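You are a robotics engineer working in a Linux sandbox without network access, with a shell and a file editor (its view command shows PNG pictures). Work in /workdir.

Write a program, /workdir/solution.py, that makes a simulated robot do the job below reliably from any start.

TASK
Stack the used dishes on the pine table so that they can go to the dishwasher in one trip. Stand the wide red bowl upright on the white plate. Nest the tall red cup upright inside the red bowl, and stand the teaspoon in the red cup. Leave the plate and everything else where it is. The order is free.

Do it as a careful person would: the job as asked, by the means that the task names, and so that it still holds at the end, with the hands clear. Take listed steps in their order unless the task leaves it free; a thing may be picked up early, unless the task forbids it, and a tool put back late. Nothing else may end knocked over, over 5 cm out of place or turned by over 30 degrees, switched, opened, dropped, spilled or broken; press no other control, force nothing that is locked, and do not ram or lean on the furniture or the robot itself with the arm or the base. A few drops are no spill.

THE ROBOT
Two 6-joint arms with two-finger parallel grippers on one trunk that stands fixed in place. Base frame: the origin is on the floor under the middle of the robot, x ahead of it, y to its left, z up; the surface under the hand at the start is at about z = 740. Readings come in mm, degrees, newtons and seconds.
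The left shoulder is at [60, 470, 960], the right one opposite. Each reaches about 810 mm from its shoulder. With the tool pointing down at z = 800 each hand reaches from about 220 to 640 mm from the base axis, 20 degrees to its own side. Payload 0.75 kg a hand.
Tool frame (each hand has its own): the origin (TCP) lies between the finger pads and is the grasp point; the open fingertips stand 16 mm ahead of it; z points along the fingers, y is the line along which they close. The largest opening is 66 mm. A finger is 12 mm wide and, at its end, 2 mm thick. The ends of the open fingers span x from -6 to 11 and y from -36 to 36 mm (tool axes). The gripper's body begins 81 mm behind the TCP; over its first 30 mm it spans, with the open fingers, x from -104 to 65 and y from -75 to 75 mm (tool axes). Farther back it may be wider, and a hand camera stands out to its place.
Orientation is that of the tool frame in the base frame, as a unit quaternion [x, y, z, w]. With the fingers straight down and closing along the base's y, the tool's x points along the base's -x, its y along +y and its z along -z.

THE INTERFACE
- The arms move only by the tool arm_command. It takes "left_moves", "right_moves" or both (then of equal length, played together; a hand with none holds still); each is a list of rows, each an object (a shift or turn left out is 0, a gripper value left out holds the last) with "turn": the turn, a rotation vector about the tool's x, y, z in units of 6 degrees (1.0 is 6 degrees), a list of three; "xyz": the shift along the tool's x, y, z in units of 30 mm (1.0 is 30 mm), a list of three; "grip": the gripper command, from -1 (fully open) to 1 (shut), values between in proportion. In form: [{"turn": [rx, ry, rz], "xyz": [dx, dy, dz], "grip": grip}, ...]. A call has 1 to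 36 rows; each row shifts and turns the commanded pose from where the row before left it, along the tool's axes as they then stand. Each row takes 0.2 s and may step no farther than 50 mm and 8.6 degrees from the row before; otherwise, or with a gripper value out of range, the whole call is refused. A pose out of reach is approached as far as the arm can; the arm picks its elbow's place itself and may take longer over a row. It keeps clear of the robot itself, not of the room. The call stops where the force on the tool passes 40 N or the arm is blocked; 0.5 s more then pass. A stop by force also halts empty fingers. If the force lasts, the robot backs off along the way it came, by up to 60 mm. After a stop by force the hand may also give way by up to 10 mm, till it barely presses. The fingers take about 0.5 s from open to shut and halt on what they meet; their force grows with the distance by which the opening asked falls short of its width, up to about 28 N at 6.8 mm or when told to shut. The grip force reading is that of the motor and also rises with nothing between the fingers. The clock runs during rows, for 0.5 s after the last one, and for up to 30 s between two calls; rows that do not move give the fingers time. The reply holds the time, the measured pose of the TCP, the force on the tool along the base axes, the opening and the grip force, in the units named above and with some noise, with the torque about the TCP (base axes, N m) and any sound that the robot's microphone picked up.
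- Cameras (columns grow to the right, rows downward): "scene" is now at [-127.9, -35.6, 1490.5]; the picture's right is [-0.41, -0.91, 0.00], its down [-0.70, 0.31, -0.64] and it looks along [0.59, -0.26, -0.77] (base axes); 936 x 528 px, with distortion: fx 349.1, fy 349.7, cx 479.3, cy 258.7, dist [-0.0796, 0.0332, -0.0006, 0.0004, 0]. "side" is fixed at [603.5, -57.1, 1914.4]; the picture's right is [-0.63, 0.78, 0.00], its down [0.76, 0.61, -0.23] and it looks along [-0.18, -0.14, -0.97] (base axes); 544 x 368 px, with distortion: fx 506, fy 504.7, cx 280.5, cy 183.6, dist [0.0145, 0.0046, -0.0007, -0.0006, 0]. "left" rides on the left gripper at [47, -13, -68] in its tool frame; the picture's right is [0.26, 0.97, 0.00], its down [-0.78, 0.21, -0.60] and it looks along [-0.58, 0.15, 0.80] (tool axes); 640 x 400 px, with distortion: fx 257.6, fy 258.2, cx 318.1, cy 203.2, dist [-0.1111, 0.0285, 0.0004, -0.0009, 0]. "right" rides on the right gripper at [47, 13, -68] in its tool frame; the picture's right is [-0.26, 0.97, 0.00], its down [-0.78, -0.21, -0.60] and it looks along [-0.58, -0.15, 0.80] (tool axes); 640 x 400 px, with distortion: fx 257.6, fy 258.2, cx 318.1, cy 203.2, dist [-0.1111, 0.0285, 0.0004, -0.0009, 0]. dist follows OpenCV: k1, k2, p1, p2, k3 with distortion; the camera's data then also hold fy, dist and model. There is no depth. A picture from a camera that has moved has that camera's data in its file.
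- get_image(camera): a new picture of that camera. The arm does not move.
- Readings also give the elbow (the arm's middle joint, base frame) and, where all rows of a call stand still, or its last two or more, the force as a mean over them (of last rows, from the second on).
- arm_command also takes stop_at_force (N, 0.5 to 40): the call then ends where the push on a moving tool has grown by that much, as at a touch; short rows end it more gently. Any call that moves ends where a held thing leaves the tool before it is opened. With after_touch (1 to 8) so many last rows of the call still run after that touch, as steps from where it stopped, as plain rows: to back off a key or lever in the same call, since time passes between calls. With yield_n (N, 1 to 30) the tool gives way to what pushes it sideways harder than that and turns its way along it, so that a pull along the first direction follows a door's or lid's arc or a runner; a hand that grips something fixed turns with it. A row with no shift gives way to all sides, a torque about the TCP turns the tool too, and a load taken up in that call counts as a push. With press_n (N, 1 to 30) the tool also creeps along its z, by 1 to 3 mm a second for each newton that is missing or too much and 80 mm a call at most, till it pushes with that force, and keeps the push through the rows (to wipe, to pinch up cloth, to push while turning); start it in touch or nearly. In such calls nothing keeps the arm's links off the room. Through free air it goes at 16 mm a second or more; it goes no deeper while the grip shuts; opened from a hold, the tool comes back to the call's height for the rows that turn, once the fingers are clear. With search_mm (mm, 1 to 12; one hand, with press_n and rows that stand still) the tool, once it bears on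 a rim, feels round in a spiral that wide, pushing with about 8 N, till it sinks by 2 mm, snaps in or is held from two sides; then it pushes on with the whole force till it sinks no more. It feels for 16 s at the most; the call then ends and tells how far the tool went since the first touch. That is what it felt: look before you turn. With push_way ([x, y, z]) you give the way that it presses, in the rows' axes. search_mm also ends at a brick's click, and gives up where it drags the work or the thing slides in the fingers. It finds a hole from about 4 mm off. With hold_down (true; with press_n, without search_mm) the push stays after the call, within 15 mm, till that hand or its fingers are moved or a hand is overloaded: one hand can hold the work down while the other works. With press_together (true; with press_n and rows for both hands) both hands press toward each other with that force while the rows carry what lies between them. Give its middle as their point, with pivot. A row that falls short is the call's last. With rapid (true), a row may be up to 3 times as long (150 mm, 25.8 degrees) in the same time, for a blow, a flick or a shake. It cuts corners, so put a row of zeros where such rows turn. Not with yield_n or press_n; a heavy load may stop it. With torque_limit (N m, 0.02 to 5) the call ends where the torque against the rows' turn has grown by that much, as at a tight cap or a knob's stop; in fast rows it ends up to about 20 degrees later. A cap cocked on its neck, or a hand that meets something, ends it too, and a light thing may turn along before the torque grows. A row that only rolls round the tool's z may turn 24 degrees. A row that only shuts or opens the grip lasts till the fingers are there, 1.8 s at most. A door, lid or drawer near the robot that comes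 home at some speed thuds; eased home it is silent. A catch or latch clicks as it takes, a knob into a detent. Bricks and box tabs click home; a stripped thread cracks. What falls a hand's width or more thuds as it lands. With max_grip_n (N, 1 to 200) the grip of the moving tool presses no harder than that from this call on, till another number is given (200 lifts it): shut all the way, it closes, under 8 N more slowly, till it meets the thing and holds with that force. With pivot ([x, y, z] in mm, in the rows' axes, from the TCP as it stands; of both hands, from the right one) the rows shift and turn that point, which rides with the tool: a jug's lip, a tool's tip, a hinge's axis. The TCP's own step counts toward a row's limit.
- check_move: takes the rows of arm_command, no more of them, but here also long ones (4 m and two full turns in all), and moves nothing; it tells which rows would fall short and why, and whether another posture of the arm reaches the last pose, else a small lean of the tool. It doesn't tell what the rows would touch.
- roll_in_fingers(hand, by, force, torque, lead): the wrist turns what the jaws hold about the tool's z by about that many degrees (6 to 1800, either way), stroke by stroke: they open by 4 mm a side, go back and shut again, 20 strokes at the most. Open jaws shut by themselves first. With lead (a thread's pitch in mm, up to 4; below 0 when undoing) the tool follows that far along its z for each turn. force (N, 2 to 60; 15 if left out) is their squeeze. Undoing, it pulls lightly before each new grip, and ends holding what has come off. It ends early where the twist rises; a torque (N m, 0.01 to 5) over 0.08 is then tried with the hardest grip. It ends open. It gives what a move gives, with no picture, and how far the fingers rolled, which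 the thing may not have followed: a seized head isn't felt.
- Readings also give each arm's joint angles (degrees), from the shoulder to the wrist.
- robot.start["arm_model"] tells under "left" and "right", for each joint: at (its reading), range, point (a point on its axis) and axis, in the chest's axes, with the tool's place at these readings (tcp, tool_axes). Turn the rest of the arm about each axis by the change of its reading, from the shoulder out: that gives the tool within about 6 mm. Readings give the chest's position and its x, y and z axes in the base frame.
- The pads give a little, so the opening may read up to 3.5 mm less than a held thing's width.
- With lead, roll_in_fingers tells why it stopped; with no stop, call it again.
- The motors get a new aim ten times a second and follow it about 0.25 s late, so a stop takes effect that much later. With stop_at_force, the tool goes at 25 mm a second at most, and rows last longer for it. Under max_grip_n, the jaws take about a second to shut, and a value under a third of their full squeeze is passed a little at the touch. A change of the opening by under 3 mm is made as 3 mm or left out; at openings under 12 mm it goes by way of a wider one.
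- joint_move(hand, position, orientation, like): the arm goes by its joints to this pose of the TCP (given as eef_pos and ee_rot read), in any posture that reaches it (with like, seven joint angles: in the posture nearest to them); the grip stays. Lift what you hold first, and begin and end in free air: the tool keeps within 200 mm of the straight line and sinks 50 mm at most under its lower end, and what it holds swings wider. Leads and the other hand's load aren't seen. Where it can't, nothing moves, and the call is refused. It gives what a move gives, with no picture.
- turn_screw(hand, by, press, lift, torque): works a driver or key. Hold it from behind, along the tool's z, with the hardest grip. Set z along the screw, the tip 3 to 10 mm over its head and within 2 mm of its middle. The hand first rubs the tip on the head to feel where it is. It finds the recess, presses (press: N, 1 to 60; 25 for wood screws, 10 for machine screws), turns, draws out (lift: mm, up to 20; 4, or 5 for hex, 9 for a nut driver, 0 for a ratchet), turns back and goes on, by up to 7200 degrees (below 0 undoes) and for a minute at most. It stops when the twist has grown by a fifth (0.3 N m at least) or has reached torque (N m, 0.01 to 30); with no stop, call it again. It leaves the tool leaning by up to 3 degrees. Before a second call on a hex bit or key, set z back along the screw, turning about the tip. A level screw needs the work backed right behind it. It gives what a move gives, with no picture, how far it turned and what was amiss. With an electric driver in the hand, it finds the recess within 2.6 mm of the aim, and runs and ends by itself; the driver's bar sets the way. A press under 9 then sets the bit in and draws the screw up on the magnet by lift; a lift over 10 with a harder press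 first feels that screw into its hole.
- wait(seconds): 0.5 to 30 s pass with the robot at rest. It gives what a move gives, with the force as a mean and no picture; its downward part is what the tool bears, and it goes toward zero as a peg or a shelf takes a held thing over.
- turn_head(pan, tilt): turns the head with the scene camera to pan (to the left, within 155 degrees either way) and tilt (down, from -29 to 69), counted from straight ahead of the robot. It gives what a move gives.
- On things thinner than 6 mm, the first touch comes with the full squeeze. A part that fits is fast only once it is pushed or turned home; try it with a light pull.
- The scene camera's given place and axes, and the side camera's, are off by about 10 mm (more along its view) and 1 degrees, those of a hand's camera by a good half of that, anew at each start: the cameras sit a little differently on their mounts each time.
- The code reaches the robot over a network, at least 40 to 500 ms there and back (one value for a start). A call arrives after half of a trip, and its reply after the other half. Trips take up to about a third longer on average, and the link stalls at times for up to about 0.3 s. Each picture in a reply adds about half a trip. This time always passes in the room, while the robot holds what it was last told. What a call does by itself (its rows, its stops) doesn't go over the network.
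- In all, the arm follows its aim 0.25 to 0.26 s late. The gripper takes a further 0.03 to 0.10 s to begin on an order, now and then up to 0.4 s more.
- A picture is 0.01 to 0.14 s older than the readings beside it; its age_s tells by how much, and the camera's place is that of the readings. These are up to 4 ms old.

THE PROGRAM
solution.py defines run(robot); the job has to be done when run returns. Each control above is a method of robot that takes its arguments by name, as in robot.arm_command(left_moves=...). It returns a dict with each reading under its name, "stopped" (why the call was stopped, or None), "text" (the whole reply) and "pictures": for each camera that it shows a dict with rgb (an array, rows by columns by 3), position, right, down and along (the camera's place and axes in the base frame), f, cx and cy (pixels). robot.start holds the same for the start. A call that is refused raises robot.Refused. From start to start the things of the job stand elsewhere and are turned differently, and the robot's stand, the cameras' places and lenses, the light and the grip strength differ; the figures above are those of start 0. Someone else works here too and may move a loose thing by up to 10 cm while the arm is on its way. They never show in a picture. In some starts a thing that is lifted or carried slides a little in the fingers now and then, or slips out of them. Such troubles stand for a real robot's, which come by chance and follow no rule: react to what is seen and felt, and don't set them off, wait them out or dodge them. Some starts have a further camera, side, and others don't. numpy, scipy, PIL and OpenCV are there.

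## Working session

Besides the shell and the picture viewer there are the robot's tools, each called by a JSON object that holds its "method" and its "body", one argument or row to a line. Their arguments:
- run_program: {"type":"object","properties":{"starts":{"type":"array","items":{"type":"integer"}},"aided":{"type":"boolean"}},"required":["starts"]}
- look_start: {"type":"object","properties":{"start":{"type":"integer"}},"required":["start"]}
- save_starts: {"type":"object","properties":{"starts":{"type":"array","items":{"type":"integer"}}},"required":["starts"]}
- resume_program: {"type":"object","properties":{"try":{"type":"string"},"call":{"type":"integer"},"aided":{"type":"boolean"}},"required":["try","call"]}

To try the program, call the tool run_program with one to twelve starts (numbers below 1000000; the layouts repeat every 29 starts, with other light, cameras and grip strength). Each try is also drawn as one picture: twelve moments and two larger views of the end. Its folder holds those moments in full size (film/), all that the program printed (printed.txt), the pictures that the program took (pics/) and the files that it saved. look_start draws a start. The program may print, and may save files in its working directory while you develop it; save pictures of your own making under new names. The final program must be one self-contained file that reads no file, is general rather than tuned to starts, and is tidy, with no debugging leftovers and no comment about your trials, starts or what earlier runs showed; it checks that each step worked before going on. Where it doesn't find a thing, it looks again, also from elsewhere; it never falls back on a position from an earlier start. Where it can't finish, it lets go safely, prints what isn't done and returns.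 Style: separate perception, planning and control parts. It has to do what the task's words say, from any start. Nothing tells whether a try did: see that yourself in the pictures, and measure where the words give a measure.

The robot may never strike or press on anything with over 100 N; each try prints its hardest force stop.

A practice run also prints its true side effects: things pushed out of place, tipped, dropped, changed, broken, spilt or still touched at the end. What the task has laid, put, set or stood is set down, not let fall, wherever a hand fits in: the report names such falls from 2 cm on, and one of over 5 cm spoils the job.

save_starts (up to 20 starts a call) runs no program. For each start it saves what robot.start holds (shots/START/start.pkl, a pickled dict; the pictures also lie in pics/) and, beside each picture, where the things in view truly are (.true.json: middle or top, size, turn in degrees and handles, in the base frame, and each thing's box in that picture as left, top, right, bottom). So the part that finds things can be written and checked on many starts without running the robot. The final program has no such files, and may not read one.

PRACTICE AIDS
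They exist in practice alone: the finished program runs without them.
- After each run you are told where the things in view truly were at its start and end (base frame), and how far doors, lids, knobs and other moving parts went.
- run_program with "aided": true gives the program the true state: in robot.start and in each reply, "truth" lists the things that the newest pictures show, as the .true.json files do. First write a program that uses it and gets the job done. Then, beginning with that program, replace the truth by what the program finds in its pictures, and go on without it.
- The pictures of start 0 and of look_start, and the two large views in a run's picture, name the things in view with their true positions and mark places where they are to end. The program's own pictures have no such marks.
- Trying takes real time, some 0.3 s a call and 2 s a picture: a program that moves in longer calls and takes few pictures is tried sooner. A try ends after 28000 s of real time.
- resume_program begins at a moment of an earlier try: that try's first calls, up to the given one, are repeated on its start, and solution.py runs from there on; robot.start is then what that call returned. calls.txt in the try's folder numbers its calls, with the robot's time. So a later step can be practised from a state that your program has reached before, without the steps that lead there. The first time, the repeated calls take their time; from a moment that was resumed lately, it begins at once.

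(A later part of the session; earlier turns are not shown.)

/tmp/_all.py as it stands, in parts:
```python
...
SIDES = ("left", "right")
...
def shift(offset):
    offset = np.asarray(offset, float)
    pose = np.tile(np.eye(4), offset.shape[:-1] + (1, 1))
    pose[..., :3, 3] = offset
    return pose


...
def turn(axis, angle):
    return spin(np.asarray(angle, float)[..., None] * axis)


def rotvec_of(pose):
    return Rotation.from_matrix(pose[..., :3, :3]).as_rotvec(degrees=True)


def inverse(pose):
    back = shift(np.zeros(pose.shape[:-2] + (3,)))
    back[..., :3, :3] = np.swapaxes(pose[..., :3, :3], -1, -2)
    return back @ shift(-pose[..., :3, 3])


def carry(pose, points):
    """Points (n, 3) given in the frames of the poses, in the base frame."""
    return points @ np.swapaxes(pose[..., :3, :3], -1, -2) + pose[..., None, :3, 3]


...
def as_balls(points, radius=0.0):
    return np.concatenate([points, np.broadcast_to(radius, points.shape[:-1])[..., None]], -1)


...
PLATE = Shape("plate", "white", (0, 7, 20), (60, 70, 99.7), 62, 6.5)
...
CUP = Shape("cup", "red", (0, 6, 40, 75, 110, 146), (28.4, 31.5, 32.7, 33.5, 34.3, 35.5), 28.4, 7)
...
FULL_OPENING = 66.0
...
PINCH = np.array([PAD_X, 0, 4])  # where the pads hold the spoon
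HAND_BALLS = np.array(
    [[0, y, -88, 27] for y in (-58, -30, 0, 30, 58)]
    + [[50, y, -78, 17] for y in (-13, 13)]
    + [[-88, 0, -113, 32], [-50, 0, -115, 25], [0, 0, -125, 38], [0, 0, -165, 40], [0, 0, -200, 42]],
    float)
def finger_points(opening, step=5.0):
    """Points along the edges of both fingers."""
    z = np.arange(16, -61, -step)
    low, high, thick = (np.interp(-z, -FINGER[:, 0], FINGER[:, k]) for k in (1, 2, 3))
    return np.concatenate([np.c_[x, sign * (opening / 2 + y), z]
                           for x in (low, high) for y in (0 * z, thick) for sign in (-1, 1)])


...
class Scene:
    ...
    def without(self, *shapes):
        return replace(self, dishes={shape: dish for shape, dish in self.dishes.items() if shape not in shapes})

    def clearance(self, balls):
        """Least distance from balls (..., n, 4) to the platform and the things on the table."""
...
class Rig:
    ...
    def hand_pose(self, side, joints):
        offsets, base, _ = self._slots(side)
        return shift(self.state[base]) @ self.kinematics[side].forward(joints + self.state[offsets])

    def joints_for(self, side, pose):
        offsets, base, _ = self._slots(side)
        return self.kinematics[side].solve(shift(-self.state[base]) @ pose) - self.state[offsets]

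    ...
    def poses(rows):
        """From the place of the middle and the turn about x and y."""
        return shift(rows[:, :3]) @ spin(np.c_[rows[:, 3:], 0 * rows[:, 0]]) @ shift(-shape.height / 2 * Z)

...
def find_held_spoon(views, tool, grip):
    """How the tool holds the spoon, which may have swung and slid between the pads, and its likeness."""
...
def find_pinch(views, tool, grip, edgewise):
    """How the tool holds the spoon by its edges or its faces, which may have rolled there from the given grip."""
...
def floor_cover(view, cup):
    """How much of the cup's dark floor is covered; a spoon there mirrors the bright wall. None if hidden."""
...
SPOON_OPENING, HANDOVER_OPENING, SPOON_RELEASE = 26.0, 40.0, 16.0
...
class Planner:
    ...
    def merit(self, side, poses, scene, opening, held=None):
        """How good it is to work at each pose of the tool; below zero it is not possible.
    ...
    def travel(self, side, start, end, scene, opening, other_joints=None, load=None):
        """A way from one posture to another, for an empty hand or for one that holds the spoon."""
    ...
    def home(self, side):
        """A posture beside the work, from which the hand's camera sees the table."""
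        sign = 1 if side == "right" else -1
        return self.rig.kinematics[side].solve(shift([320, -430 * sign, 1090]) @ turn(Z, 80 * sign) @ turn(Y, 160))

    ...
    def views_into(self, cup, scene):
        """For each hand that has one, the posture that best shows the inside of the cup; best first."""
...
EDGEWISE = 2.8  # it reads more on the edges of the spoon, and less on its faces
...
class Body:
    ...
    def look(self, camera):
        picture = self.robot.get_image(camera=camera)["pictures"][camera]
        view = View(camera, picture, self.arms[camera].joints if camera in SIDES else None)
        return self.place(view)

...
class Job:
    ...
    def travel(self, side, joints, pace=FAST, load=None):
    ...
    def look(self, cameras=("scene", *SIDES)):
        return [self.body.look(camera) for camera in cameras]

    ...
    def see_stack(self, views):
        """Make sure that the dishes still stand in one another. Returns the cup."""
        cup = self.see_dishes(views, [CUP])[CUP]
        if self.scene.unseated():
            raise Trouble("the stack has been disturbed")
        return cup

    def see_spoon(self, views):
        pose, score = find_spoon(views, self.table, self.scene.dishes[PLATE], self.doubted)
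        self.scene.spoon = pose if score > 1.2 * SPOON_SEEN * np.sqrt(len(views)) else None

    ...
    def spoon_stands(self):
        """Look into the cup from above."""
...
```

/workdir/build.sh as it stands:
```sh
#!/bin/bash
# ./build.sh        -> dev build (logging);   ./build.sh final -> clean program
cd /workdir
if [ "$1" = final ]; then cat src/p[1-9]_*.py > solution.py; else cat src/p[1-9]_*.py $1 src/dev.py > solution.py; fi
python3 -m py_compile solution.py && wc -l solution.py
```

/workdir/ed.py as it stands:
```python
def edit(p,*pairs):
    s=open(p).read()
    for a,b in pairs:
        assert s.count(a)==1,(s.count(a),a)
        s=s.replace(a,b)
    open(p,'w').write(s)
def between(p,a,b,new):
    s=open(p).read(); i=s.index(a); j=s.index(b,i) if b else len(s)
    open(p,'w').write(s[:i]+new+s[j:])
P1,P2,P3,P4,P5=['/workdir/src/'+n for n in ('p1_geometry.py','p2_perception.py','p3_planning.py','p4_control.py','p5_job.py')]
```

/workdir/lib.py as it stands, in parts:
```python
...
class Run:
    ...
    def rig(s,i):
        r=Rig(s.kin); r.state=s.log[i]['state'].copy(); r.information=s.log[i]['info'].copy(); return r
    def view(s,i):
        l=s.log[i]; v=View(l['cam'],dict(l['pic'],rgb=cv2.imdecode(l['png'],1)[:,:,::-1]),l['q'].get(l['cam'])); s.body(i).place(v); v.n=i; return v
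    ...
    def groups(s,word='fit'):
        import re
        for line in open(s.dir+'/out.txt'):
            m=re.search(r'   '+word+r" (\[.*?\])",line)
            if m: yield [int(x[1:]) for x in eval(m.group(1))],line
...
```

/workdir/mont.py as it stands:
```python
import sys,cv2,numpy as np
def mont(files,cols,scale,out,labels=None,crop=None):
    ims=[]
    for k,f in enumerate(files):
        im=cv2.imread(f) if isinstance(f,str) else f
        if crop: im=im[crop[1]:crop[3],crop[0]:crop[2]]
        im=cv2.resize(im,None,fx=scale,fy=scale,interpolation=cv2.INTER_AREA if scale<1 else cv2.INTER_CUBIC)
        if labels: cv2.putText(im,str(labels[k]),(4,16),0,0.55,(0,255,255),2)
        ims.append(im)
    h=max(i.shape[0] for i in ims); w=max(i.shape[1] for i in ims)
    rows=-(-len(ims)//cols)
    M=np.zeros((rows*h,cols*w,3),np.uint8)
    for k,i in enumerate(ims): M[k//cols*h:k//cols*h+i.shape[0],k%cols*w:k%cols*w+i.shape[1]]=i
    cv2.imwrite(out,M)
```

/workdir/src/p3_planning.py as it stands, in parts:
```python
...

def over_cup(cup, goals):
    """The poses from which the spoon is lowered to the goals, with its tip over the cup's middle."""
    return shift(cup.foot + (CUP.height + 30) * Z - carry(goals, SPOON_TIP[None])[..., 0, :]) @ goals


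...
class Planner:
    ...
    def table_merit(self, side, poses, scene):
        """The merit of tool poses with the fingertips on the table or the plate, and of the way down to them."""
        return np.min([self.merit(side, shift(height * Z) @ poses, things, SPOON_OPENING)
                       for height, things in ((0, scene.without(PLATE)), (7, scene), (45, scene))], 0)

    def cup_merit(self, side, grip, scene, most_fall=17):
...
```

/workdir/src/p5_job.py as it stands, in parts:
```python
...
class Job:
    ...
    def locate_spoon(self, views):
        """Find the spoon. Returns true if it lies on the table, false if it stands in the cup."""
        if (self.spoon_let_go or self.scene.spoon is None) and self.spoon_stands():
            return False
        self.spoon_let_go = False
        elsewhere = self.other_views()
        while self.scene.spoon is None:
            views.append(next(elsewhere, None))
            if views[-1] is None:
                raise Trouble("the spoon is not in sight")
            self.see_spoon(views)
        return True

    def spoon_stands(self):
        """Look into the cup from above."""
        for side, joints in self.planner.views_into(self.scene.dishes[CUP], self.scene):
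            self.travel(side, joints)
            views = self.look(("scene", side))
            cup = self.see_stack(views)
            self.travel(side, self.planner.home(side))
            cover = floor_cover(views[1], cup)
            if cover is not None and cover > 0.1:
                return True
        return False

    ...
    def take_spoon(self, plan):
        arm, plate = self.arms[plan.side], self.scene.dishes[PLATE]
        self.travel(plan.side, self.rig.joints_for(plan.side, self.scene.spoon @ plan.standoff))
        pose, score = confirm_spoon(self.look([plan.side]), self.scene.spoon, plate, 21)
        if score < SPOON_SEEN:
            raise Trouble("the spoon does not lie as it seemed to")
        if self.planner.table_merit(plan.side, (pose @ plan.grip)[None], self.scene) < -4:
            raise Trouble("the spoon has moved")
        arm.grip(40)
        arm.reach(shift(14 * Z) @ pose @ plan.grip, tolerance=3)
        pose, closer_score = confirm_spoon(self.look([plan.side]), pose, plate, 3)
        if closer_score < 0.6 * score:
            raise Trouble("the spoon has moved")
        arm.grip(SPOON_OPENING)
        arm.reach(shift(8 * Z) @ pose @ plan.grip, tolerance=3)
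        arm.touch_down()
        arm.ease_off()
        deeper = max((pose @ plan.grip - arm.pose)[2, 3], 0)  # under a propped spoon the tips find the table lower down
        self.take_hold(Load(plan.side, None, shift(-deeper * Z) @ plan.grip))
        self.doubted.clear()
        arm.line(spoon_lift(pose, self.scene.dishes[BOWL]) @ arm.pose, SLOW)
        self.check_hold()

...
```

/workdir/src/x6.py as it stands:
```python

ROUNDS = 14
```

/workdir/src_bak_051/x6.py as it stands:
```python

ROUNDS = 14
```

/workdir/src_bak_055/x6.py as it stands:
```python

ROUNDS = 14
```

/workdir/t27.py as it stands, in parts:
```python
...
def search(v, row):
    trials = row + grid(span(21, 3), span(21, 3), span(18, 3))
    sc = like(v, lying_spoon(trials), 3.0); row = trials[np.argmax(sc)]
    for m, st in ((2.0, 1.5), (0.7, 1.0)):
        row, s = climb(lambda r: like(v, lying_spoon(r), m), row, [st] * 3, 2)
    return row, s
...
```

View /workdir/v/a.png

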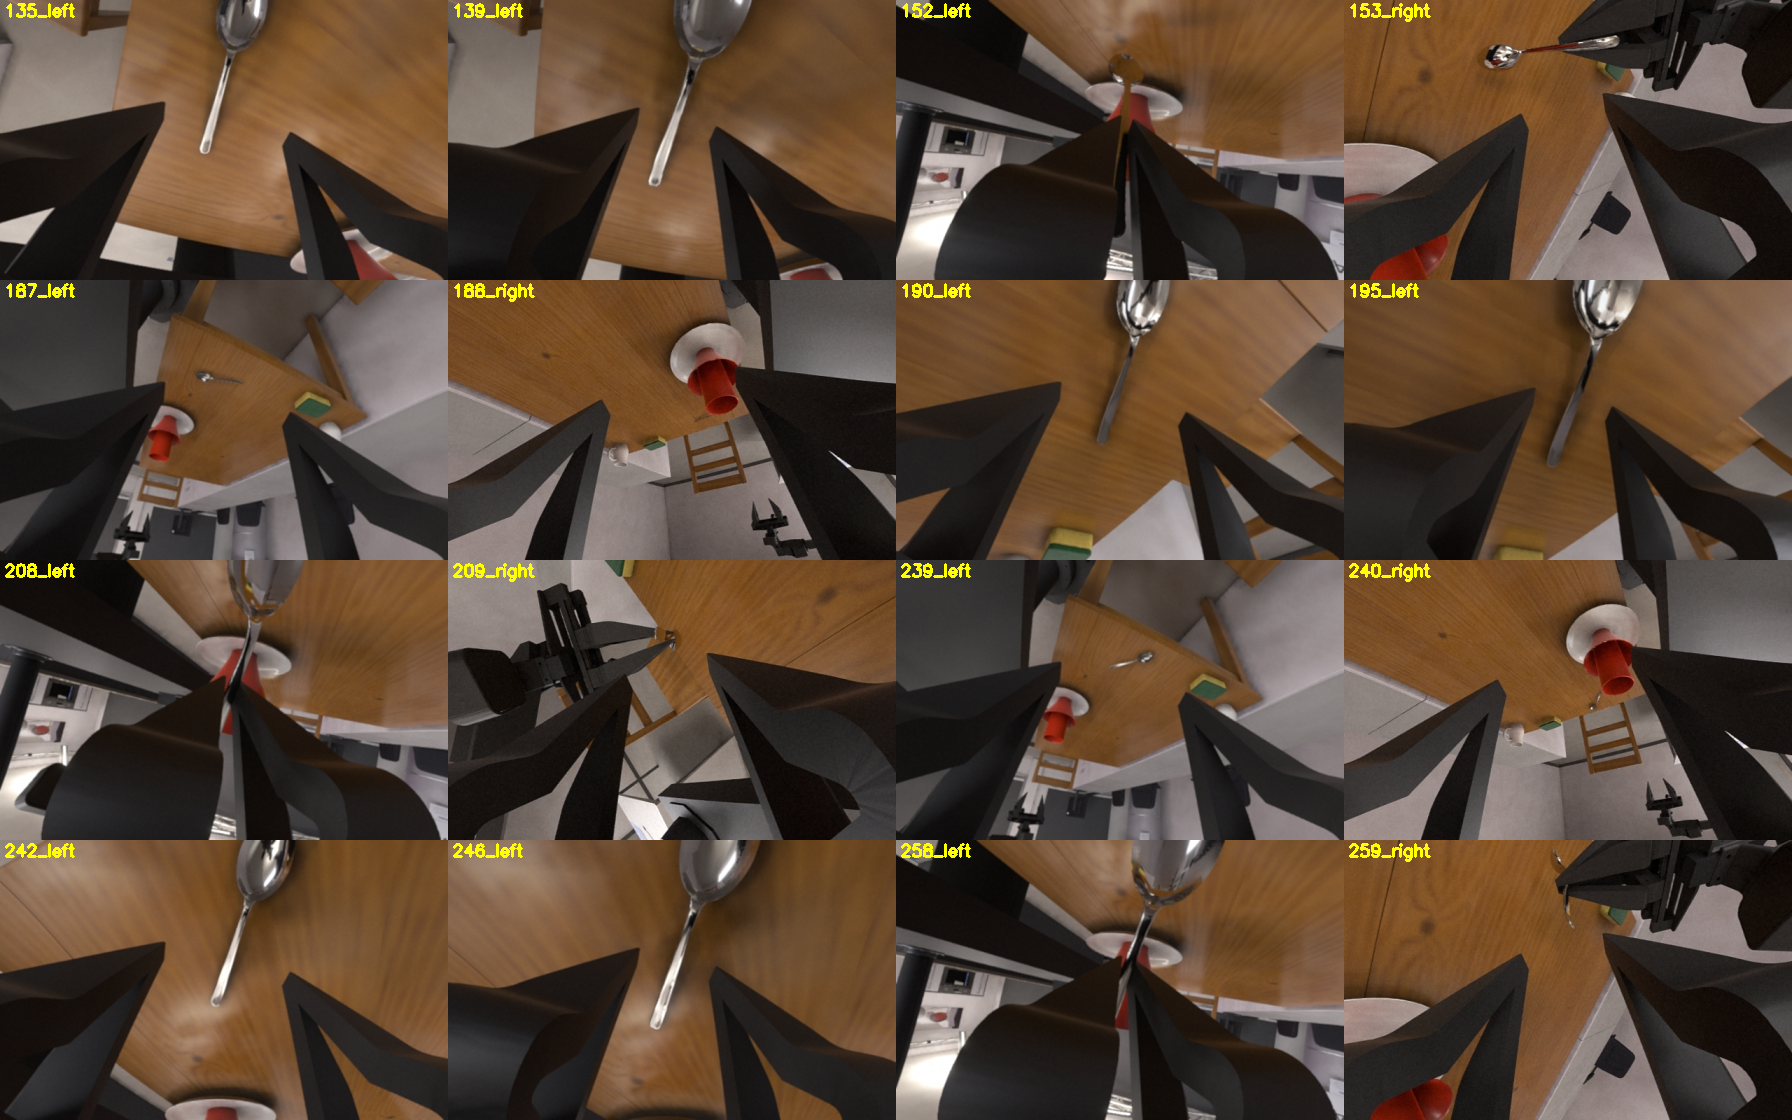

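```bash
cd /workdir; sed -n '/^SPOON_SEEN/,$p' src/p2_perception.py
```

```text
SPOON_SEEN = 0.28  # the least likeness that counts as a sight of the spoon


def spoon_likeness(view, poses, margin):
    """How well a spoon in each of the poses agrees with a view; margin (mm) is the slack allowed."""
    x = np.r_[2:96:6, 100:139:4]
    half, z = resample(SPOON[:, 1:], SPOON[:, 0], x).T
    seen = inverse(view.pose) @ poses
    centres = carry(seen, np.c_[x, 0 * x, z])
    pixels = view.pixels(centres)
    along = unit(pixels[..., -1:, :] - pixels[..., :1, :])
    across = along[..., ::-1] * [1, -1]
    scale = view.focus[0] / np.maximum(centres[..., 2:], 1)
    width = np.abs(np.sum((view.pixels(carry(seen, np.c_[x, half, z])) - pixels) * across, -1, keepdims=True))
    width = np.maximum(width, 0.3 * half[:, None] * scale)

    def tone(at):
        return sample(view.maps["tone"], at)

    def gap(a, b):
        return np.tanh(np.hypot(a[..., 0] - b[..., 0], a[..., 1] - b[..., 1]))

    def ground(edge, outward, scale):
        """The tone just outside an edge, and how even the ground is there."""
        near, far = (tone(edge + outward * ((margin + 3 * k) * scale + 1.5 * (k + 1))) for k in (0, 1))
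        return near, ramp(gap(near, far), 0.9, 0.25)

    left, left_even = ground(pixels - width * across, -across, scale)
    right, right_even = ground(pixels + width * across, across, scale)
    inner = [tone(pixels + sign * 0.6 * width * across) for sign in (-1, 1)]
    on_grey = left[..., 2] * right[..., 2]  # there it also counts where it mirrors a red dish
    sides = sum((a[..., 2] + on_grey * a[..., 3]) * np.minimum(gap(a, left), gap(a, right)) for a in inner) / 2
    sides *= np.minimum(left_even, right_even)
    tips, tip_scale, outward = pixels[..., [0, -1], :], scale[..., [0, -1], :], along * [[-1], [1]]
    beyond, even = ground(tips + 2 * tip_scale * outward, outward, tip_scale)
    ends = tone(tips)[..., 2] * gap(tone(tips), beyond) * even
    weights = np.concatenate([view.shows(pixels, 6), 1.5 * view.shows(tips, 6)], -1)
    return np.sum(np.concatenate([sides, ends], -1) * weights, -1) / np.maximum(weights.sum(-1), 0.7 * len(x))


def lying_spoon(rows, plate=None):
    """Poses of a spoon at rest, from the place of its middle and its heading; it may lie on the plate."""
    rows = np.asarray(rows, float)
    pose = shift(rows * [1, 1, 0] + TABLE_Z * Z) @ turn(Z, rows[..., 2])
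    if plate is not None:
        x, pitches = np.arange(0, SPOON_TIP[0] + 1, 5), span(16, 2)
        half, z = resample(SPOON[:, 1:], SPOON[:, 0], x).T
        along, underside = x - SPOON_MIDDLE[0], z - np.where(x > 100, 0.69 * half, 2)
        out = np.linalg.norm((carry(pose, along[:, None] * X) - plate.foot)[..., :2], axis=-1)
        ground = np.interp(out, [PLATE.floor_radius, PLATE.rim, PLATE.rim + 1], [PLATE.floor_height, PLATE.height, 0])
        lifts = np.stack([(ground - underside + np.radians(pitch) * along).max(-1) for pitch in pitches], -1)
        lowest = np.argmin(lifts - np.radians(pitches) * (SPOON_BALANCE - SPOON_MIDDLE[0]), -1)
        pose = pose @ shift(np.take_along_axis(lifts, lowest[..., None], -1) * Z) @ turn(Y, pitches[lowest])
    return pose @ shift(-SPOON_MIDDLE)


def lying_likeness(view, poses, plate, margin):
    """The likeness of a spoon at rest; unlike the table's edge, it has wood or the plate on both sides.

    On the pale and even plate, steel stands out less, and less is needed.
    """
    flanks = np.array([carry(poses, SPOON * [1, sign, 0] + 12 * sign * Y) for sign in (-1, 1)])
    on_plate = np.linalg.norm((flanks - plate.foot)[..., :2], axis=-1) < PLATE.rim
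    pixels = view.project(flanks)
    ground = np.where(on_plate, sample(view.maps["white"], pixels), sample(view.maps["wood"], pixels))
    weight = ramp(ground.mean(-1).min(0), 0.1, 0.35) * (1 + 0.8 * on_plate.all(0).mean(-1) ** 2)
    return weight * spoon_likeness(view, poses, margin)


def refine_spoon(views, pose, plate, reach):
    """The best pose of a spoon that lies within reach (mm, degrees) of the given one, and its likeness."""
    def score(margin):
        def judge(rows):
            poses = lying_spoon(rows, plate)
            return sum(lying_likeness(view, poses, plate, margin) for view in views)
        return judge

    row = np.r_[carry(pose, SPOON_MIDDLE[None])[0, :2], np.degrees(np.arctan2(pose[1, 0], pose[0, 0]))]
    changes = grid(*[span(reach, 3)] * 3)
    row = row + changes[np.argmax(score(3.0)(row + changes) - 0.004 * np.linalg.norm(changes, axis=1))]
    for margin, step in ((2.0, 1.5), (0.7, 1.0)):
        row, value = climb(score(margin), row, [step] * 3, 2)
    return lying_spoon(row, plate), value


def turned_round(pose):
    return pose @ shift(2 * SPOON_MIDDLE) @ turn(Z, 180)


def confirm_spoon(views, pose, plate, reach):
    """As refine_spoon, but with no likeness if the spoon rather lies the other way round or farther along."""
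    found, score = refine_spoon(views, pose, plate, reach)
    slid = found @ shift(np.outer(np.r_[-100:-15:4, 16:101:4], X))
    slid = slid[np.argmax(sum(lying_likeness(view, slid, plate, 2.0) for view in views))]
    rivals = refine_spoon(views, turned_round(pose), plate, reach)[1], 0.9 * refine_spoon(views, slid, plate, 3)[1]
    return found, score if score > max(rivals) else 0.0


def odd_spots(view, table, plate):
    """Places that may be the spoon's bowl: grey spots on the table in reach, and dim ones on the plate."""
    cells = cv2.resize(FLOOR_PLAN, None, fx=2.5, fy=2.5) + 10 * Z
    in_reach = (cells[..., 0] > PLATFORM_FRONT) & (np.hypot(cells[..., 0], np.abs(cells[..., 1]) - 250) < 850)
    on_table = cv2.resize(cv2.dilate(table, np.ones((5, 5))), None, fx=2.5, fy=2.5) > 0
    on_plate = np.linalg.norm((cells - plate.foot)[..., :2], axis=-1) < PLATE.rim
    pixels = view.project(cells + 8 * Z * on_plate[..., None])
    tone, wood, white = (sample(view.maps[name], pixels) for name in ("tone", "wood", "white"))
    spots = []
    for layer, ground, region, count in ((tone[..., 2], wood, on_table & in_reach, 15), (-white, white, on_plate, 5)):
        spot = cv2.GaussianBlur(layer, (0, 0), 2) - cv2.GaussianBlur(layer, (0, 0), 6)
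        spot *= (spot == cv2.dilate(spot, np.ones((9, 9)))) & (cv2.blur(ground, (25, 25)) > 0.3) & region
        spots += list(cells.reshape(-1, 3)[np.argsort(-spot, axis=None)[:count]])
    return np.array(spots)


def find_spoon(views, table, plate, doubted=()):
    """The pose of the lying spoon and its likeness, trying it in every direction from every odd spot.

    Doubted poses count for less.
    """
    def trust(poses):
        points = carry(poses, spoon_points())
        near = [np.linalg.norm(points - carry(pose, spoon_points()), axis=-1).max(-1) < 30 for pose in doubted]
        return (points[..., 0].mean(-1) > PLATFORM_FRONT) * 0.7 ** sum(near)

    spots = np.concatenate([odd_spots(view, table, plate) for view in views]) * [1, 1, 0]
    poses = lying_spoon(spots[:, None] + np.c_[circle(-48, 0, 120)[:, :2], np.arange(0, 360, 3)], plate)
    scores = [trust(poses) * lying_likeness(view, poses, plate, 5.0) for view in views]
    guesses = {(k, np.argmax(score[k])) for score in (*scores, sum(scores)) for k in np.argsort(-score.max(1))[:3]}
    fits = sorted((refine_spoon(views, poses[guess], plate, 9) for guess in sorted(guesses)), key=lambda fit: -fit[1])
    fits += [refine_spoon(views, turned_round(pose), plate, 12) for pose, _ in fits[:3]]
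    return max(((pose, trust(pose) * score) for pose, score in fits), key=lambda found: found[1])


def find_held_spoon(views, tool, grip):
    """How the tool holds the spoon, which may have swung and slid between the pads, and its likeness."""
    along = inverse(grip)[:3, 0]
    across = unit(np.cross(along, Y))

    def held(rows):
        """From its turns in and out of the pads' plane, and its shifts along, across and out of it."""
        swing, slide = spin(rows[:, :2] @ [Y, across]), shift(rows[:, 2:] @ [along, across, Y])
        return shift(PINCH) @ swing @ slide @ shift(-PINCH) @ inverse(grip)

    def score(margin):
        return lambda rows: sum(spoon_likeness(view, tool @ held(rows), margin) for view in views) \
            - np.abs(rows) @ [0.008, 0.02, 0.012, 0.009, 0.02]

    trials = grid(span(24, 3), span(6, 3), span(15, 5), span(12, 3), [0])
    fits = [climb(score(1.5), row, [1, 1, 2, 1.5, 1], 2) for row in trials[np.argsort(-score(3.0)(trials))[:3]]]
    row, value = max(fits, key=lambda fit: fit[1])
    return inverse(held(row[None])[0]), value


def find_pinch(views, tool, grip, edgewise):
    """How the tool holds the spoon by its edges or its faces, which may have rolled there from the given grip."""
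    along = carry(grip, PINCH[None])[0, 0]
    axis = unit(spoon_axis(along + 12) - spoon_axis(along - 12))
    normals = np.outer([1, -1], Y if edgewise else np.cross(axis, Y))
    rolls = sorted(np.degrees(np.arctan2(np.cross(grip[:3, 1], normals) @ axis, normals @ grip[:3, 1])), key=abs)
    guesses = [twist_about(spoon_axis(along), np.r_[roll * axis, 0, 0, 0]) @ grip for roll in rolls]
    fits = [find_held_spoon(views, tool, guess) for guess in guesses]
    seen, score = fits[np.argmax([score - 0.001 * abs(roll) for (_, score), roll in zip(fits, rolls)])]
    return seen if score > SPOON_SEEN else guesses[0]


def floor_cover(view, cup):
    """How much of the cup's dark floor is covered; a spoon there mirrors the bright wall. None if hidden."""
    floor = grid(span(CUP.floor_radius, 2), span(CUP.floor_radius, 2), [CUP.floor_height])
    floor = floor[np.hypot(*floor[:, :2].T) < CUP.floor_radius - 5]
    eye = cup.local(view.eye)
    at_mouth = floor + (eye - floor) * (CUP.height - CUP.floor_height) / (eye[2] - CUP.floor_height)
    in_sight = np.hypot(*at_mouth[:, :2].T) < CUP.rim - 6
    if in_sight.mean() < 0.6:
        return None
    red = sample(view.image[..., 0], view.project(carry(cup.pose, floor[in_sight])))
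    return np.mean(red > 1.6 * np.percentile(red, 25) + 8)
```

```bash
cd /workdir; cat > t82.py <<'EOF'
from lib import *
import re
out=[]
dirs=sorted(glob.glob('runs/04[59]_*')+glob.glob('runs/05[01]_*')+glob.glob('runs/062_*'))
print(len(dirs))
for d in dirs[::2]:
    r=Run(os.path.basename(d)); done=set()
    for idx,line in r.groups('held'):
        if tuple(idx) in done: continue
        done.add(tuple(idx))
        l=r.log[idx[0]]
        views=[r.view(i) for i in idx]
        for v in views: v.pose=r.log[v.n]['pose']
        tool=l['tool']
        # the grip as finally seen
        cands=[]
        for ln in open(r.dir+'/out.txt'):
            pass
        w=[l['w'][s] for s in SIDES if np.allclose(r.rig(idx[0]).hand_pose(s,l['q'][s])[:3,3],tool[:3,3],atol=15)]
        edge=w[0]>EDGEWISE if w else False
        grip=find_pinch(views,tool,l['grip'] if False else inverse(l['spoon'])@tool,edge)
        g,s0=find_held_spoon(views,tool,grip)
        sw=[]
        for a in (-100,-50,50,100):
            guess=g@shift(PINCH)@turn(Y,a)@shift(-PINCH)
            gg,s=find_held_spoon(views,tool,guess)
            sw.append((s,np.linalg.norm(rotvec_of(inverse(gg)@g))))
        print(os.path.basename(d)[4:],idx,'hold %.0f'%carry(g,PINCH[None])[0,0],'true %.2f'%s0,' '.join('%.2f(%.0f)'%x for x in sw),flush=True)
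        out.append((len(idx),s0,max([s for s,a in sw if a>20],default=0)))
pickle.dump(out,open('/tmp/t82.pkl','wb'))
EOF
timeout 560 python3 t82.py | tail -90
```

```text
32
start119 [50, 51, 52] hold 66 true 0.87 0.34(100) 0.33(50) 0.42(51) 0.54(98)
start119 [53, 54, 55] hold 22 true 0.86 0.24(97) 0.29(49) 0.36(50) 0.19(100)
start119 [56, 57] hold 22 true 0.45 0.14(100) 0.18(46) 0.11(51) 0.18(88)
start175 [66, 67, 68] hold 71 true 0.94 0.57(93) 0.47(45) 0.51(40) 0.48(101)
start175 [69, 70, 71] hold 20 true 1.24 0.27(92) 0.22(24) 0.26(44) 0.44(107)
start175 [72, 73] hold 20 true 0.44 0.19(101) 0.29(53) 0.25(54) 0.28(98)
start175 [75, 76] hold 23 true 0.48 0.19(100) 0.30(49) 0.23(49) 0.25(104)
start1024 [50, 51, 52] hold 65 true 0.72 0.44(100) 0.35(51) 0.51(51) 0.54(96)
start1024 [53, 54, 55] hold 22 true 0.75 0.09(100) 0.24(46) 0.27(55) 0.25(110)
start1024 [56, 57] hold 20 true 0.29 0.29(100) 0.17(56) 0.08(50) 0.29(112)
start179 [50, 51, 52] hold 65 true 0.65 0.54(101) 0.46(51) 0.50(66) 0.48(101)
start179 [53, 54, 55] hold 22 true 0.57 0.29(104) 0.30(48) 0.44(32) 0.23(87)
start179 [56, 57] hold 19 true 0.41 0.18(107) 0.08(50) 0.15(50) 0.32(98)
start181 [55, 56, 57] hold 66 true 0.84 0.47(101) 0.47(51) 0.49(63) 0.52(97)
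start181 [58, 59, 60] hold 22 true 0.89 0.24(80) 0.24(44) 0.20(50) 0.26(103)
start181 [61, 62] hold 17 true 0.33 0.39(100) 0.18(55) 0.05(50) 0.31(110)
start183 [55, 56, 57] hold 69 true 0.91 0.48(102) 0.50(55) 0.43(51) 0.52(100)
start183 [58, 59, 60] hold 24 true 0.93 0.17(100) 0.27(47) 0.23(54) 0.22(109)
start183 [61, 62] hold 25 true 0.44 0.30(84) 0.25(59) 0.06(50) 0.25(105)
start183 [64, 65] hold 25 true 0.39 0.23(101) 0.27(55) 0.07(50) 0.32(104)
start185 [55, 56, 57] hold 58 true 0.76 0.53(101) 0.56(46) 0.33(51) 0.39(95)
start185 [58, 59, 60] hold 25 true 0.93 0.18(100) 0.12(50) 0.36(30) 0.26(98)
start185 [61, 62, 63] hold 22 true 0.75 0.25(113) 0.21(49) 0.24(52) 0.26(97)
start185 [64, 65] hold 22 true 0.38 0.28(97) 0.25(50) 0.19(59) 0.23(97)
start185 [67, 68, 69] hold 22 true 0.83 0.33(110) 0.23(49) 0.20(50) 0.29(100)
start185 [70, 71] hold 23 true 0.43 0.18(106) 0.16(49) 0.17(50) 0.25(101)
start185 [73, 74, 75] hold 23 true 0.87 0.33(124) 0.22(50) 0.20(51) 0.27(100)
start187 [57, 58, 59] hold 65 true 0.31 0.46(97) 0.41(62) 0.33(50) 0.35(109)
start187 [60, 61, 62] hold 65 true 0.43 0.54(98) 0.52(56) 0.50(49) 0.53(105)
start187 [68, 69, 70] hold 66 true 0.84 0.47(100) 0.56(50) 0.49(50) 0.47(108)
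start187 [71, 72, 73] hold 22 true 0.43 0.24(112) 0.29(50) 0.24(52) 0.26(117)
start187 [74, 76] hold 24 true 0.44 0.19(99) 0.24(50) 0.13(50) 0.36(105)
start187 [77, 79] hold 22 true 0.39 0.18(100) 0.29(47) 0.14(50) 0.27(99)
start187 [80, 82] hold 21 true 0.56 0.20(100) 0.24(50) 0.15(50) 0.40(112)
start189 [55, 56, 57] hold 65 true 0.69 0.36(98) 0.38(50) 0.28(24) 0.29(101)
start189 [58, 59, 60] hold 26 true 1.35 0.20(102) 0.19(50) 0.20(50) 0.32(100)
start189 [61, 62] hold 23 true 0.27 0.07(100) 0.13(50) 0.10(59) 0.17(100)
start191 [53, 54, 55] hold 62 true 0.71 0.37(97) 0.32(58) 0.52(56) 0.49(100)
start191 [56, 57, 58] hold 27 true 0.77 0.15(97) 0.36(31) 0.21(57) 0.29(100)
start191 [59, 60] hold 27 true 0.40 0.33(103) 0.12(50) 0.08(50) 0.30(106)
start193 [50, 51, 52] hold 67 true 0.72 0.54(100) 0.40(56) 0.31(76) 0.52(97)
start193 [53, 54, 55] hold 22 true 0.63 0.47(101) 0.25(53) 0.49(43) 0.21(95)
start193 [56, 57] hold 26 true 0.37 0.20(102) 0.10(52) 0.18(50) 0.17(102)
start195 [50, 51, 52] hold 65 true 0.84 0.57(108) 0.40(50) 0.37(50) 0.47(101)
start195 [53, 54, 55] hold 21 true 0.71 0.23(109) 0.28(47) 0.20(50) 0.33(100)
start195 [56, 57] hold 23 true 0.52 0.18(100) 0.31(51) 0.18(50) 0.23(93)
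start197 [50, 51, 52] hold 69 true 0.88 0.41(99) 0.53(66) 0.35(51) 0.44(99)
start197 [53, 54, 55] hold 28 true 1.00 0.25(102) 0.38(43) 0.44(53) 0.17(100)
start197 [56, 57] hold 26 true 0.50 0.30(99) 0.15(52) 0.09(50) 0.22(93)
start199 [54, 55, 56] hold 65 true 0.64 0.38(93) 0.37(36) 0.24(50) 0.33(102)
start199 [57, 58, 59] hold 71 true 0.62 0.23(101) 0.57(50) 0.28(50) 0.23(101)
start199 [60, 61, 62] hold 19 true 0.69 0.20(100) 0.32(50) 0.30(42) 0.61(98)
start199 [63, 64] hold 21 true 0.35 0.20(100) 0.23(56) 0.10(50) 0.38(100)
start201 [50, 51, 52] hold 65 true 0.84 0.43(102) 0.29(33) 0.58(50) 0.49(100)
start201 [53, 54, 55] hold 26 true 1.47 0.34(105) 0.16(50) 0.18(48) 0.13(103)
start201 [56, 57] hold 25 true 0.49 0.20(100) 0.22(50) 0.08(50) 0.14(119)
start48211 [99, 100, 101] hold 67 true 0.87 0.47(100) 0.55(25) 0.61(49) 0.51(101)
start48211 [102, 103, 104] hold 20 true 1.59 0.54(103) 0.23(50) 0.26(68) 0.33(87)
start48211 [105, 106] hold 19 true 0.40 0.19(105) 0.12(55) 0.21(50) 0.33(100)
start48211 [108, 109] hold 20 true 0.47 0.15(100) 0.10(49) 0.11(50) 0.24(86)
```

```bash
cd /workdir; python3 - <<'EOF'
import glob,re,numpy as np
rows=[]
for f in sorted(glob.glob('runs/0[2-6]*/out.txt')):
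    for ln in open(f):
        m=re.search(r"held (\[.*?\]) ([-\d.]+) .*?err\[(.*?)\] T\((.*?)\) change \[(.*?)\] hold \[(.*?)\]",ln)
        if m:
            e=np.array(m.group(3).split(),float); c=np.array(m.group(5).split(),float); h=np.array(m.group(6).split(),float)
            rows.append((f.split('/')[1],m.group(1),float(m.group(2)),np.linalg.norm(e),np.linalg.norm(c),h[0]))
best={}
for r in rows:
    k=r[:2]
    if k not in best or r[2]>best[k][2]: best[k]=r
rows=list(best.values())
print(len(rows),len({r[0] for r in rows}))
for name,sel in (('neck',[r for r in rows if r[5]>45]),('handle',[r for r in rows if r[5]<=45])):
    print(name,len(sel),'err',np.percentile([r[3] for r in sel],[50,90,99,100]).round(0),'change',np.percentile([r[4] for r in sel],[50,90,99,100]).round(0))
    for r in sel:
        if r[3]>25 or r[4]>20: print('  ',r[0],r[1],'score %.2f err %.0f change %.0f hold %.0f'%r[2:])
EOF
```

```text
375 103
neck 129 err [ 5. 11. 40. 48.] change [ 2.  8. 20. 21.]
   032_start122 ['s58', 'l59', 'r60'] score 0.47 err 16 change 21 hold 68
   041_start31 ['s53', 'l54', 'r55'] score 0.41 err 11 change 21 hold 66
   042_start47 ['s61', 'l62', 'r63'] score 0.51 err 36 change 8 hold 65
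   044_start166 ['s50', 'l51', 'r52'] score 0.24 err 32 change 3 hold 64
   050_start180 ['s50', 'l51', 'r52'] score 0.33 err 42 change 14 hold 64
   050_start187 ['s60', 'l61', 'r62'] score 0.38 err 48 change 1 hold 65
handle 246 err [ 5. 10. 17. 24.] change [ 2.  5.  9. 10.]
```

```bash
cd /workdir; cat > e81.py <<'EOF'
from ed import *
edit(P3,('''def over_cup(cup, goals):
''','''def headroom(tools, scene, opening):
    """How clear of the things a hand keeps on its way straight down toward each of these poses at the table."""
    hand = np.r_[HAND_BALLS, as_balls(finger_points(opening))]
    return np.min([scene.clearance(as_balls(carry(tools, hand[:, :3]) + height * Z, hand[:, 3]))
                   for height in range(45, 146, 20)], 0)


def over_cup(cup, goals):
'''),
('''        return np.min([self.merit(side, shift(height * Z) @ poses, things, SPOON_OPENING)
                       for height, things in ((0, scene.without(PLATE)), (7, scene), (45, scene))], 0)
''','''        merit = np.min([self.merit(side, shift(height * Z) @ poses, things, SPOON_OPENING)
                        for height, things in ((0, scene.without(PLATE)), (7, scene), (45, scene))], 0)
        merit[merit > 0] = np.minimum(merit[merit > 0], headroom(poses[merit > 0], scene, SPOON_OPENING) - 8)
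        return merit
'''))
edit(P5,('''        if (self.spoon_let_go or self.scene.spoon is None) and self.spoon_stands():
            return False
        self.spoon_let_go = False
''','''        if self.spoon_let_go or self.scene.spoon is None:
            if self.spoon_stands(views):
                return False
            self.spoon_let_go = False
            self.see_spoon(views)
'''),
('''    def spoon_stands(self):
        """Look into the cup from above."""
        for side, joints in self.planner.views_into(self.scene.dishes[CUP], self.scene):
            self.travel(side, joints)
            views = self.look(("scene", side))
            cup = self.see_stack(views)
            self.travel(side, self.planner.home(side))
            cover = floor_cover(views[1], cup)
''','''    def spoon_stands(self, views):
        """Look into the cup from above. What the hands see from there is added to the views."""
        for side, joints in self.planner.views_into(self.scene.dishes[CUP], self.scene):
            self.travel(side, joints)
            overview, top_view = self.look(("scene", side))
            views.append(top_view)
            cup = self.see_stack([overview, top_view])
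            self.travel(side, self.planner.home(side))
            cover = floor_cover(top_view, cup)
'''),
('''        arm, plate = self.arms[plan.side], self.scene.dishes[PLATE]
        self.travel(plan.side, self.rig.joints_for(plan.side, self.scene.spoon @ plan.standoff))
''','''        arm, plate = self.arms[plan.side], self.scene.dishes[PLATE]
        cramped = headroom(self.scene.spoon @ plan.grip, self.scene, FULL_OPENING) < 15
        if cramped:
            arm.grip(SPOON_OPENING)
        self.travel(plan.side, self.rig.joints_for(plan.side, self.scene.spoon @ plan.standoff))
'''),
('''        arm.grip(40)
''','''        if not cramped:
            arm.grip(40)
'''))
EOF
python3 e81.py; ./build.sh src/x6.py; grep -n "joint_move\|get_image" runs/061_start48211/calls.txt | sed -n '60,110p' | tr '\n' ';'; ls t7*.py; sed -n 1,60p t76.py
```

```text
2336 solution.py
127:127 154.5 s get_image;129:129 158.8 s get_image;130:130 159.1 s get_image;131:131 159.4 s get_image;139:139 168.0 s get_image;140:140 168.5 s get_image;141:141 168.8 s get_image;144:144 171.2 s get_image;145:145 171.5 s get_image;146:146 171.7 s get_image;158:158 190.9 s get_image;159:159 191.2 s get_image;160:160 191.5 s get_image;162:162 199.2 s get_image;167:167 204.3 s get_image;170:170 209.5 s get_image;171:171 209.8 s get_image;172:172 210.1 s get_image;174:174 215.5 s get_image;175:175 215.8 s get_image;178:178 224.6 s get_image;179:179 224.9 s get_image;182:182 233.5 s get_image;184:184 241.8 s get_image;185:185 242.1 s get_image;186:186 242.4 s get_image;188:188 247.9 s get_image;189:189 248.2 s get_image;192:192 257.1 s get_image;193:193 257.4 s get_image;196:196 266.1 s get_image;199:199 280.7 s get_image;201:201 285.9 s get_image;202:202 286.2 s get_image;203:203 286.5 s get_image;206:206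 301.7 s get_image;207:207 302.0 s get_image;217:217 312.7 s get_image;218:218 313.0 s get_image;225:225 319.5 s get_image;226:226 319.8 s get_image;227:227 320.1 s get_image;229:229 326.6 s get_image;230:230 326.9 s get_image;231:231 327.2 s get_image;238:238 335.1 s get_image;239:239 335.4 s get_image;240:240 335.7 s get_image;242:242 337.2 s get_image;243:243 337.5 s get_image;244:244 337.8 s get_image;t7.py
t70.py
t71.py
t72.py
t73.py
t74.py
t75.py
t76.py
from lib import *
import re
def wide(views,tool,grip):
    along=inverse(grip)[:3,0]
    swing,slide=grid(np.arange(-180,180,4),span(60,6)).T
    poses=shift(PINCH)@turn(Y,swing)@shift(slide[:,None]*along-PINCH)@inverse(grip)
    sc=sum(spoon_likeness(v,tool@poses,4.0) for v in views)
    out=[]
    for k in np.argsort(-sc):
        if all(abs((swing[k]-s+180)%360-180)>20 or abs(slide[k]-d)>15 for s,d,*_ in out):
            g,s=find_held_spoon(views,tool,inverse(poses[k])); out.append((swing[k],slide[k],g,s))
        if len(out)==3: break
    return max(out,key=lambda o:o[3])
sel=sys.argv[1:]
for d in sorted(glob.glob('runs/0[345]*/out.txt')):
    if not any(d[5:].startswith(s) for s in sel): continue
    L=open(d).read().split('\n'); r=None; seen=set()
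    for i,l in enumerate(L):
        m=re.search(r"   held (\[.*?\]) ([-\d.]+)",l)
        if not m or m.group(1) in seen: continue
        seen.add(m.group(1)); idx=[int(x[1:]) for x in eval(m.group(1))]
        if len(idx)<3: continue
        r=r or Run(d.split('/')[1])
        views=[r.view(k) for k in idx]; tool=r.log[idx[0]]['tool']; g=r.log[idx[0]]['grip']
        best=max(float(m2.group(2)) for m2 in (re.search(r"   held (\[.*?\]) ([-\d.]+)",x) for x in L[i:i+2]) if m2 and m2.group(1)==m.group(1))
        t0=time.time(); sw,sl,gg,s=wide(views,tool,g)
        t=r.truth(idx[-1]).get('teaspoon') or r.truth(idx[0]).get('teaspoon'); p=tool@inverse(gg)
        e=np.linalg.norm(carry(p,np.array([[70,0,7.]]))[0]-t['centre']) if t else -1
        print(d.split('/')[1],idx[0],f'narrow {best:.2f} wide {s:.2f} swing {sw} slide {sl} err {e:.0f} hold {carry(g,PINCH[None])[0,0]:.0f} {time.time()-t0:.1f}s', '<<<' if s>best+.08 else '',flush=True)
```

{"method": "resume_program", "body": {
  "try": "061_start48211",
  "call": 170,
  "aided": true
}}

```text
start 48211: the program ran to its end; ended at 893 s after 458 calls; force stops 0; side effects: none; picture: runs/063_start48211/film.png
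truly, at the start (base frame, mm): red bowl middle [663.0, -194.0, 785.0], turned -97.0 degrees; side plate middle [473.0, 6.0, 750.0], turned 85.0 degrees; red cup middle [354.0, -186.0, 813.0], turned -115.0 degrees; teaspoon middle [588.0, 218.0, 747.0], turned -54.0 degrees
truly, at the end (base frame, mm): red bowl middle [474.0, 2.0, 791.0], turned -64.0 degrees; side plate middle [475.0, 1.0, 750.0], turned 92.0 degrees; red cup middle [475.0, 3.0, 840.0], turned -97.0 degrees; teaspoon middle [483.0, 13.0, 839.0], turned -149.0 degrees
Trying again: no hand can take the spoon
Trying again: the right hand has missed the handle
Trying again: the left arm stopped: stopped in row 2 (left hand): the held thing left the tool; the commanded pose is now the measured one
Trying again: no hand can take the spoon
Done: the bowl is on the plate, the cup in the bowl and the spoon in the cup.
```

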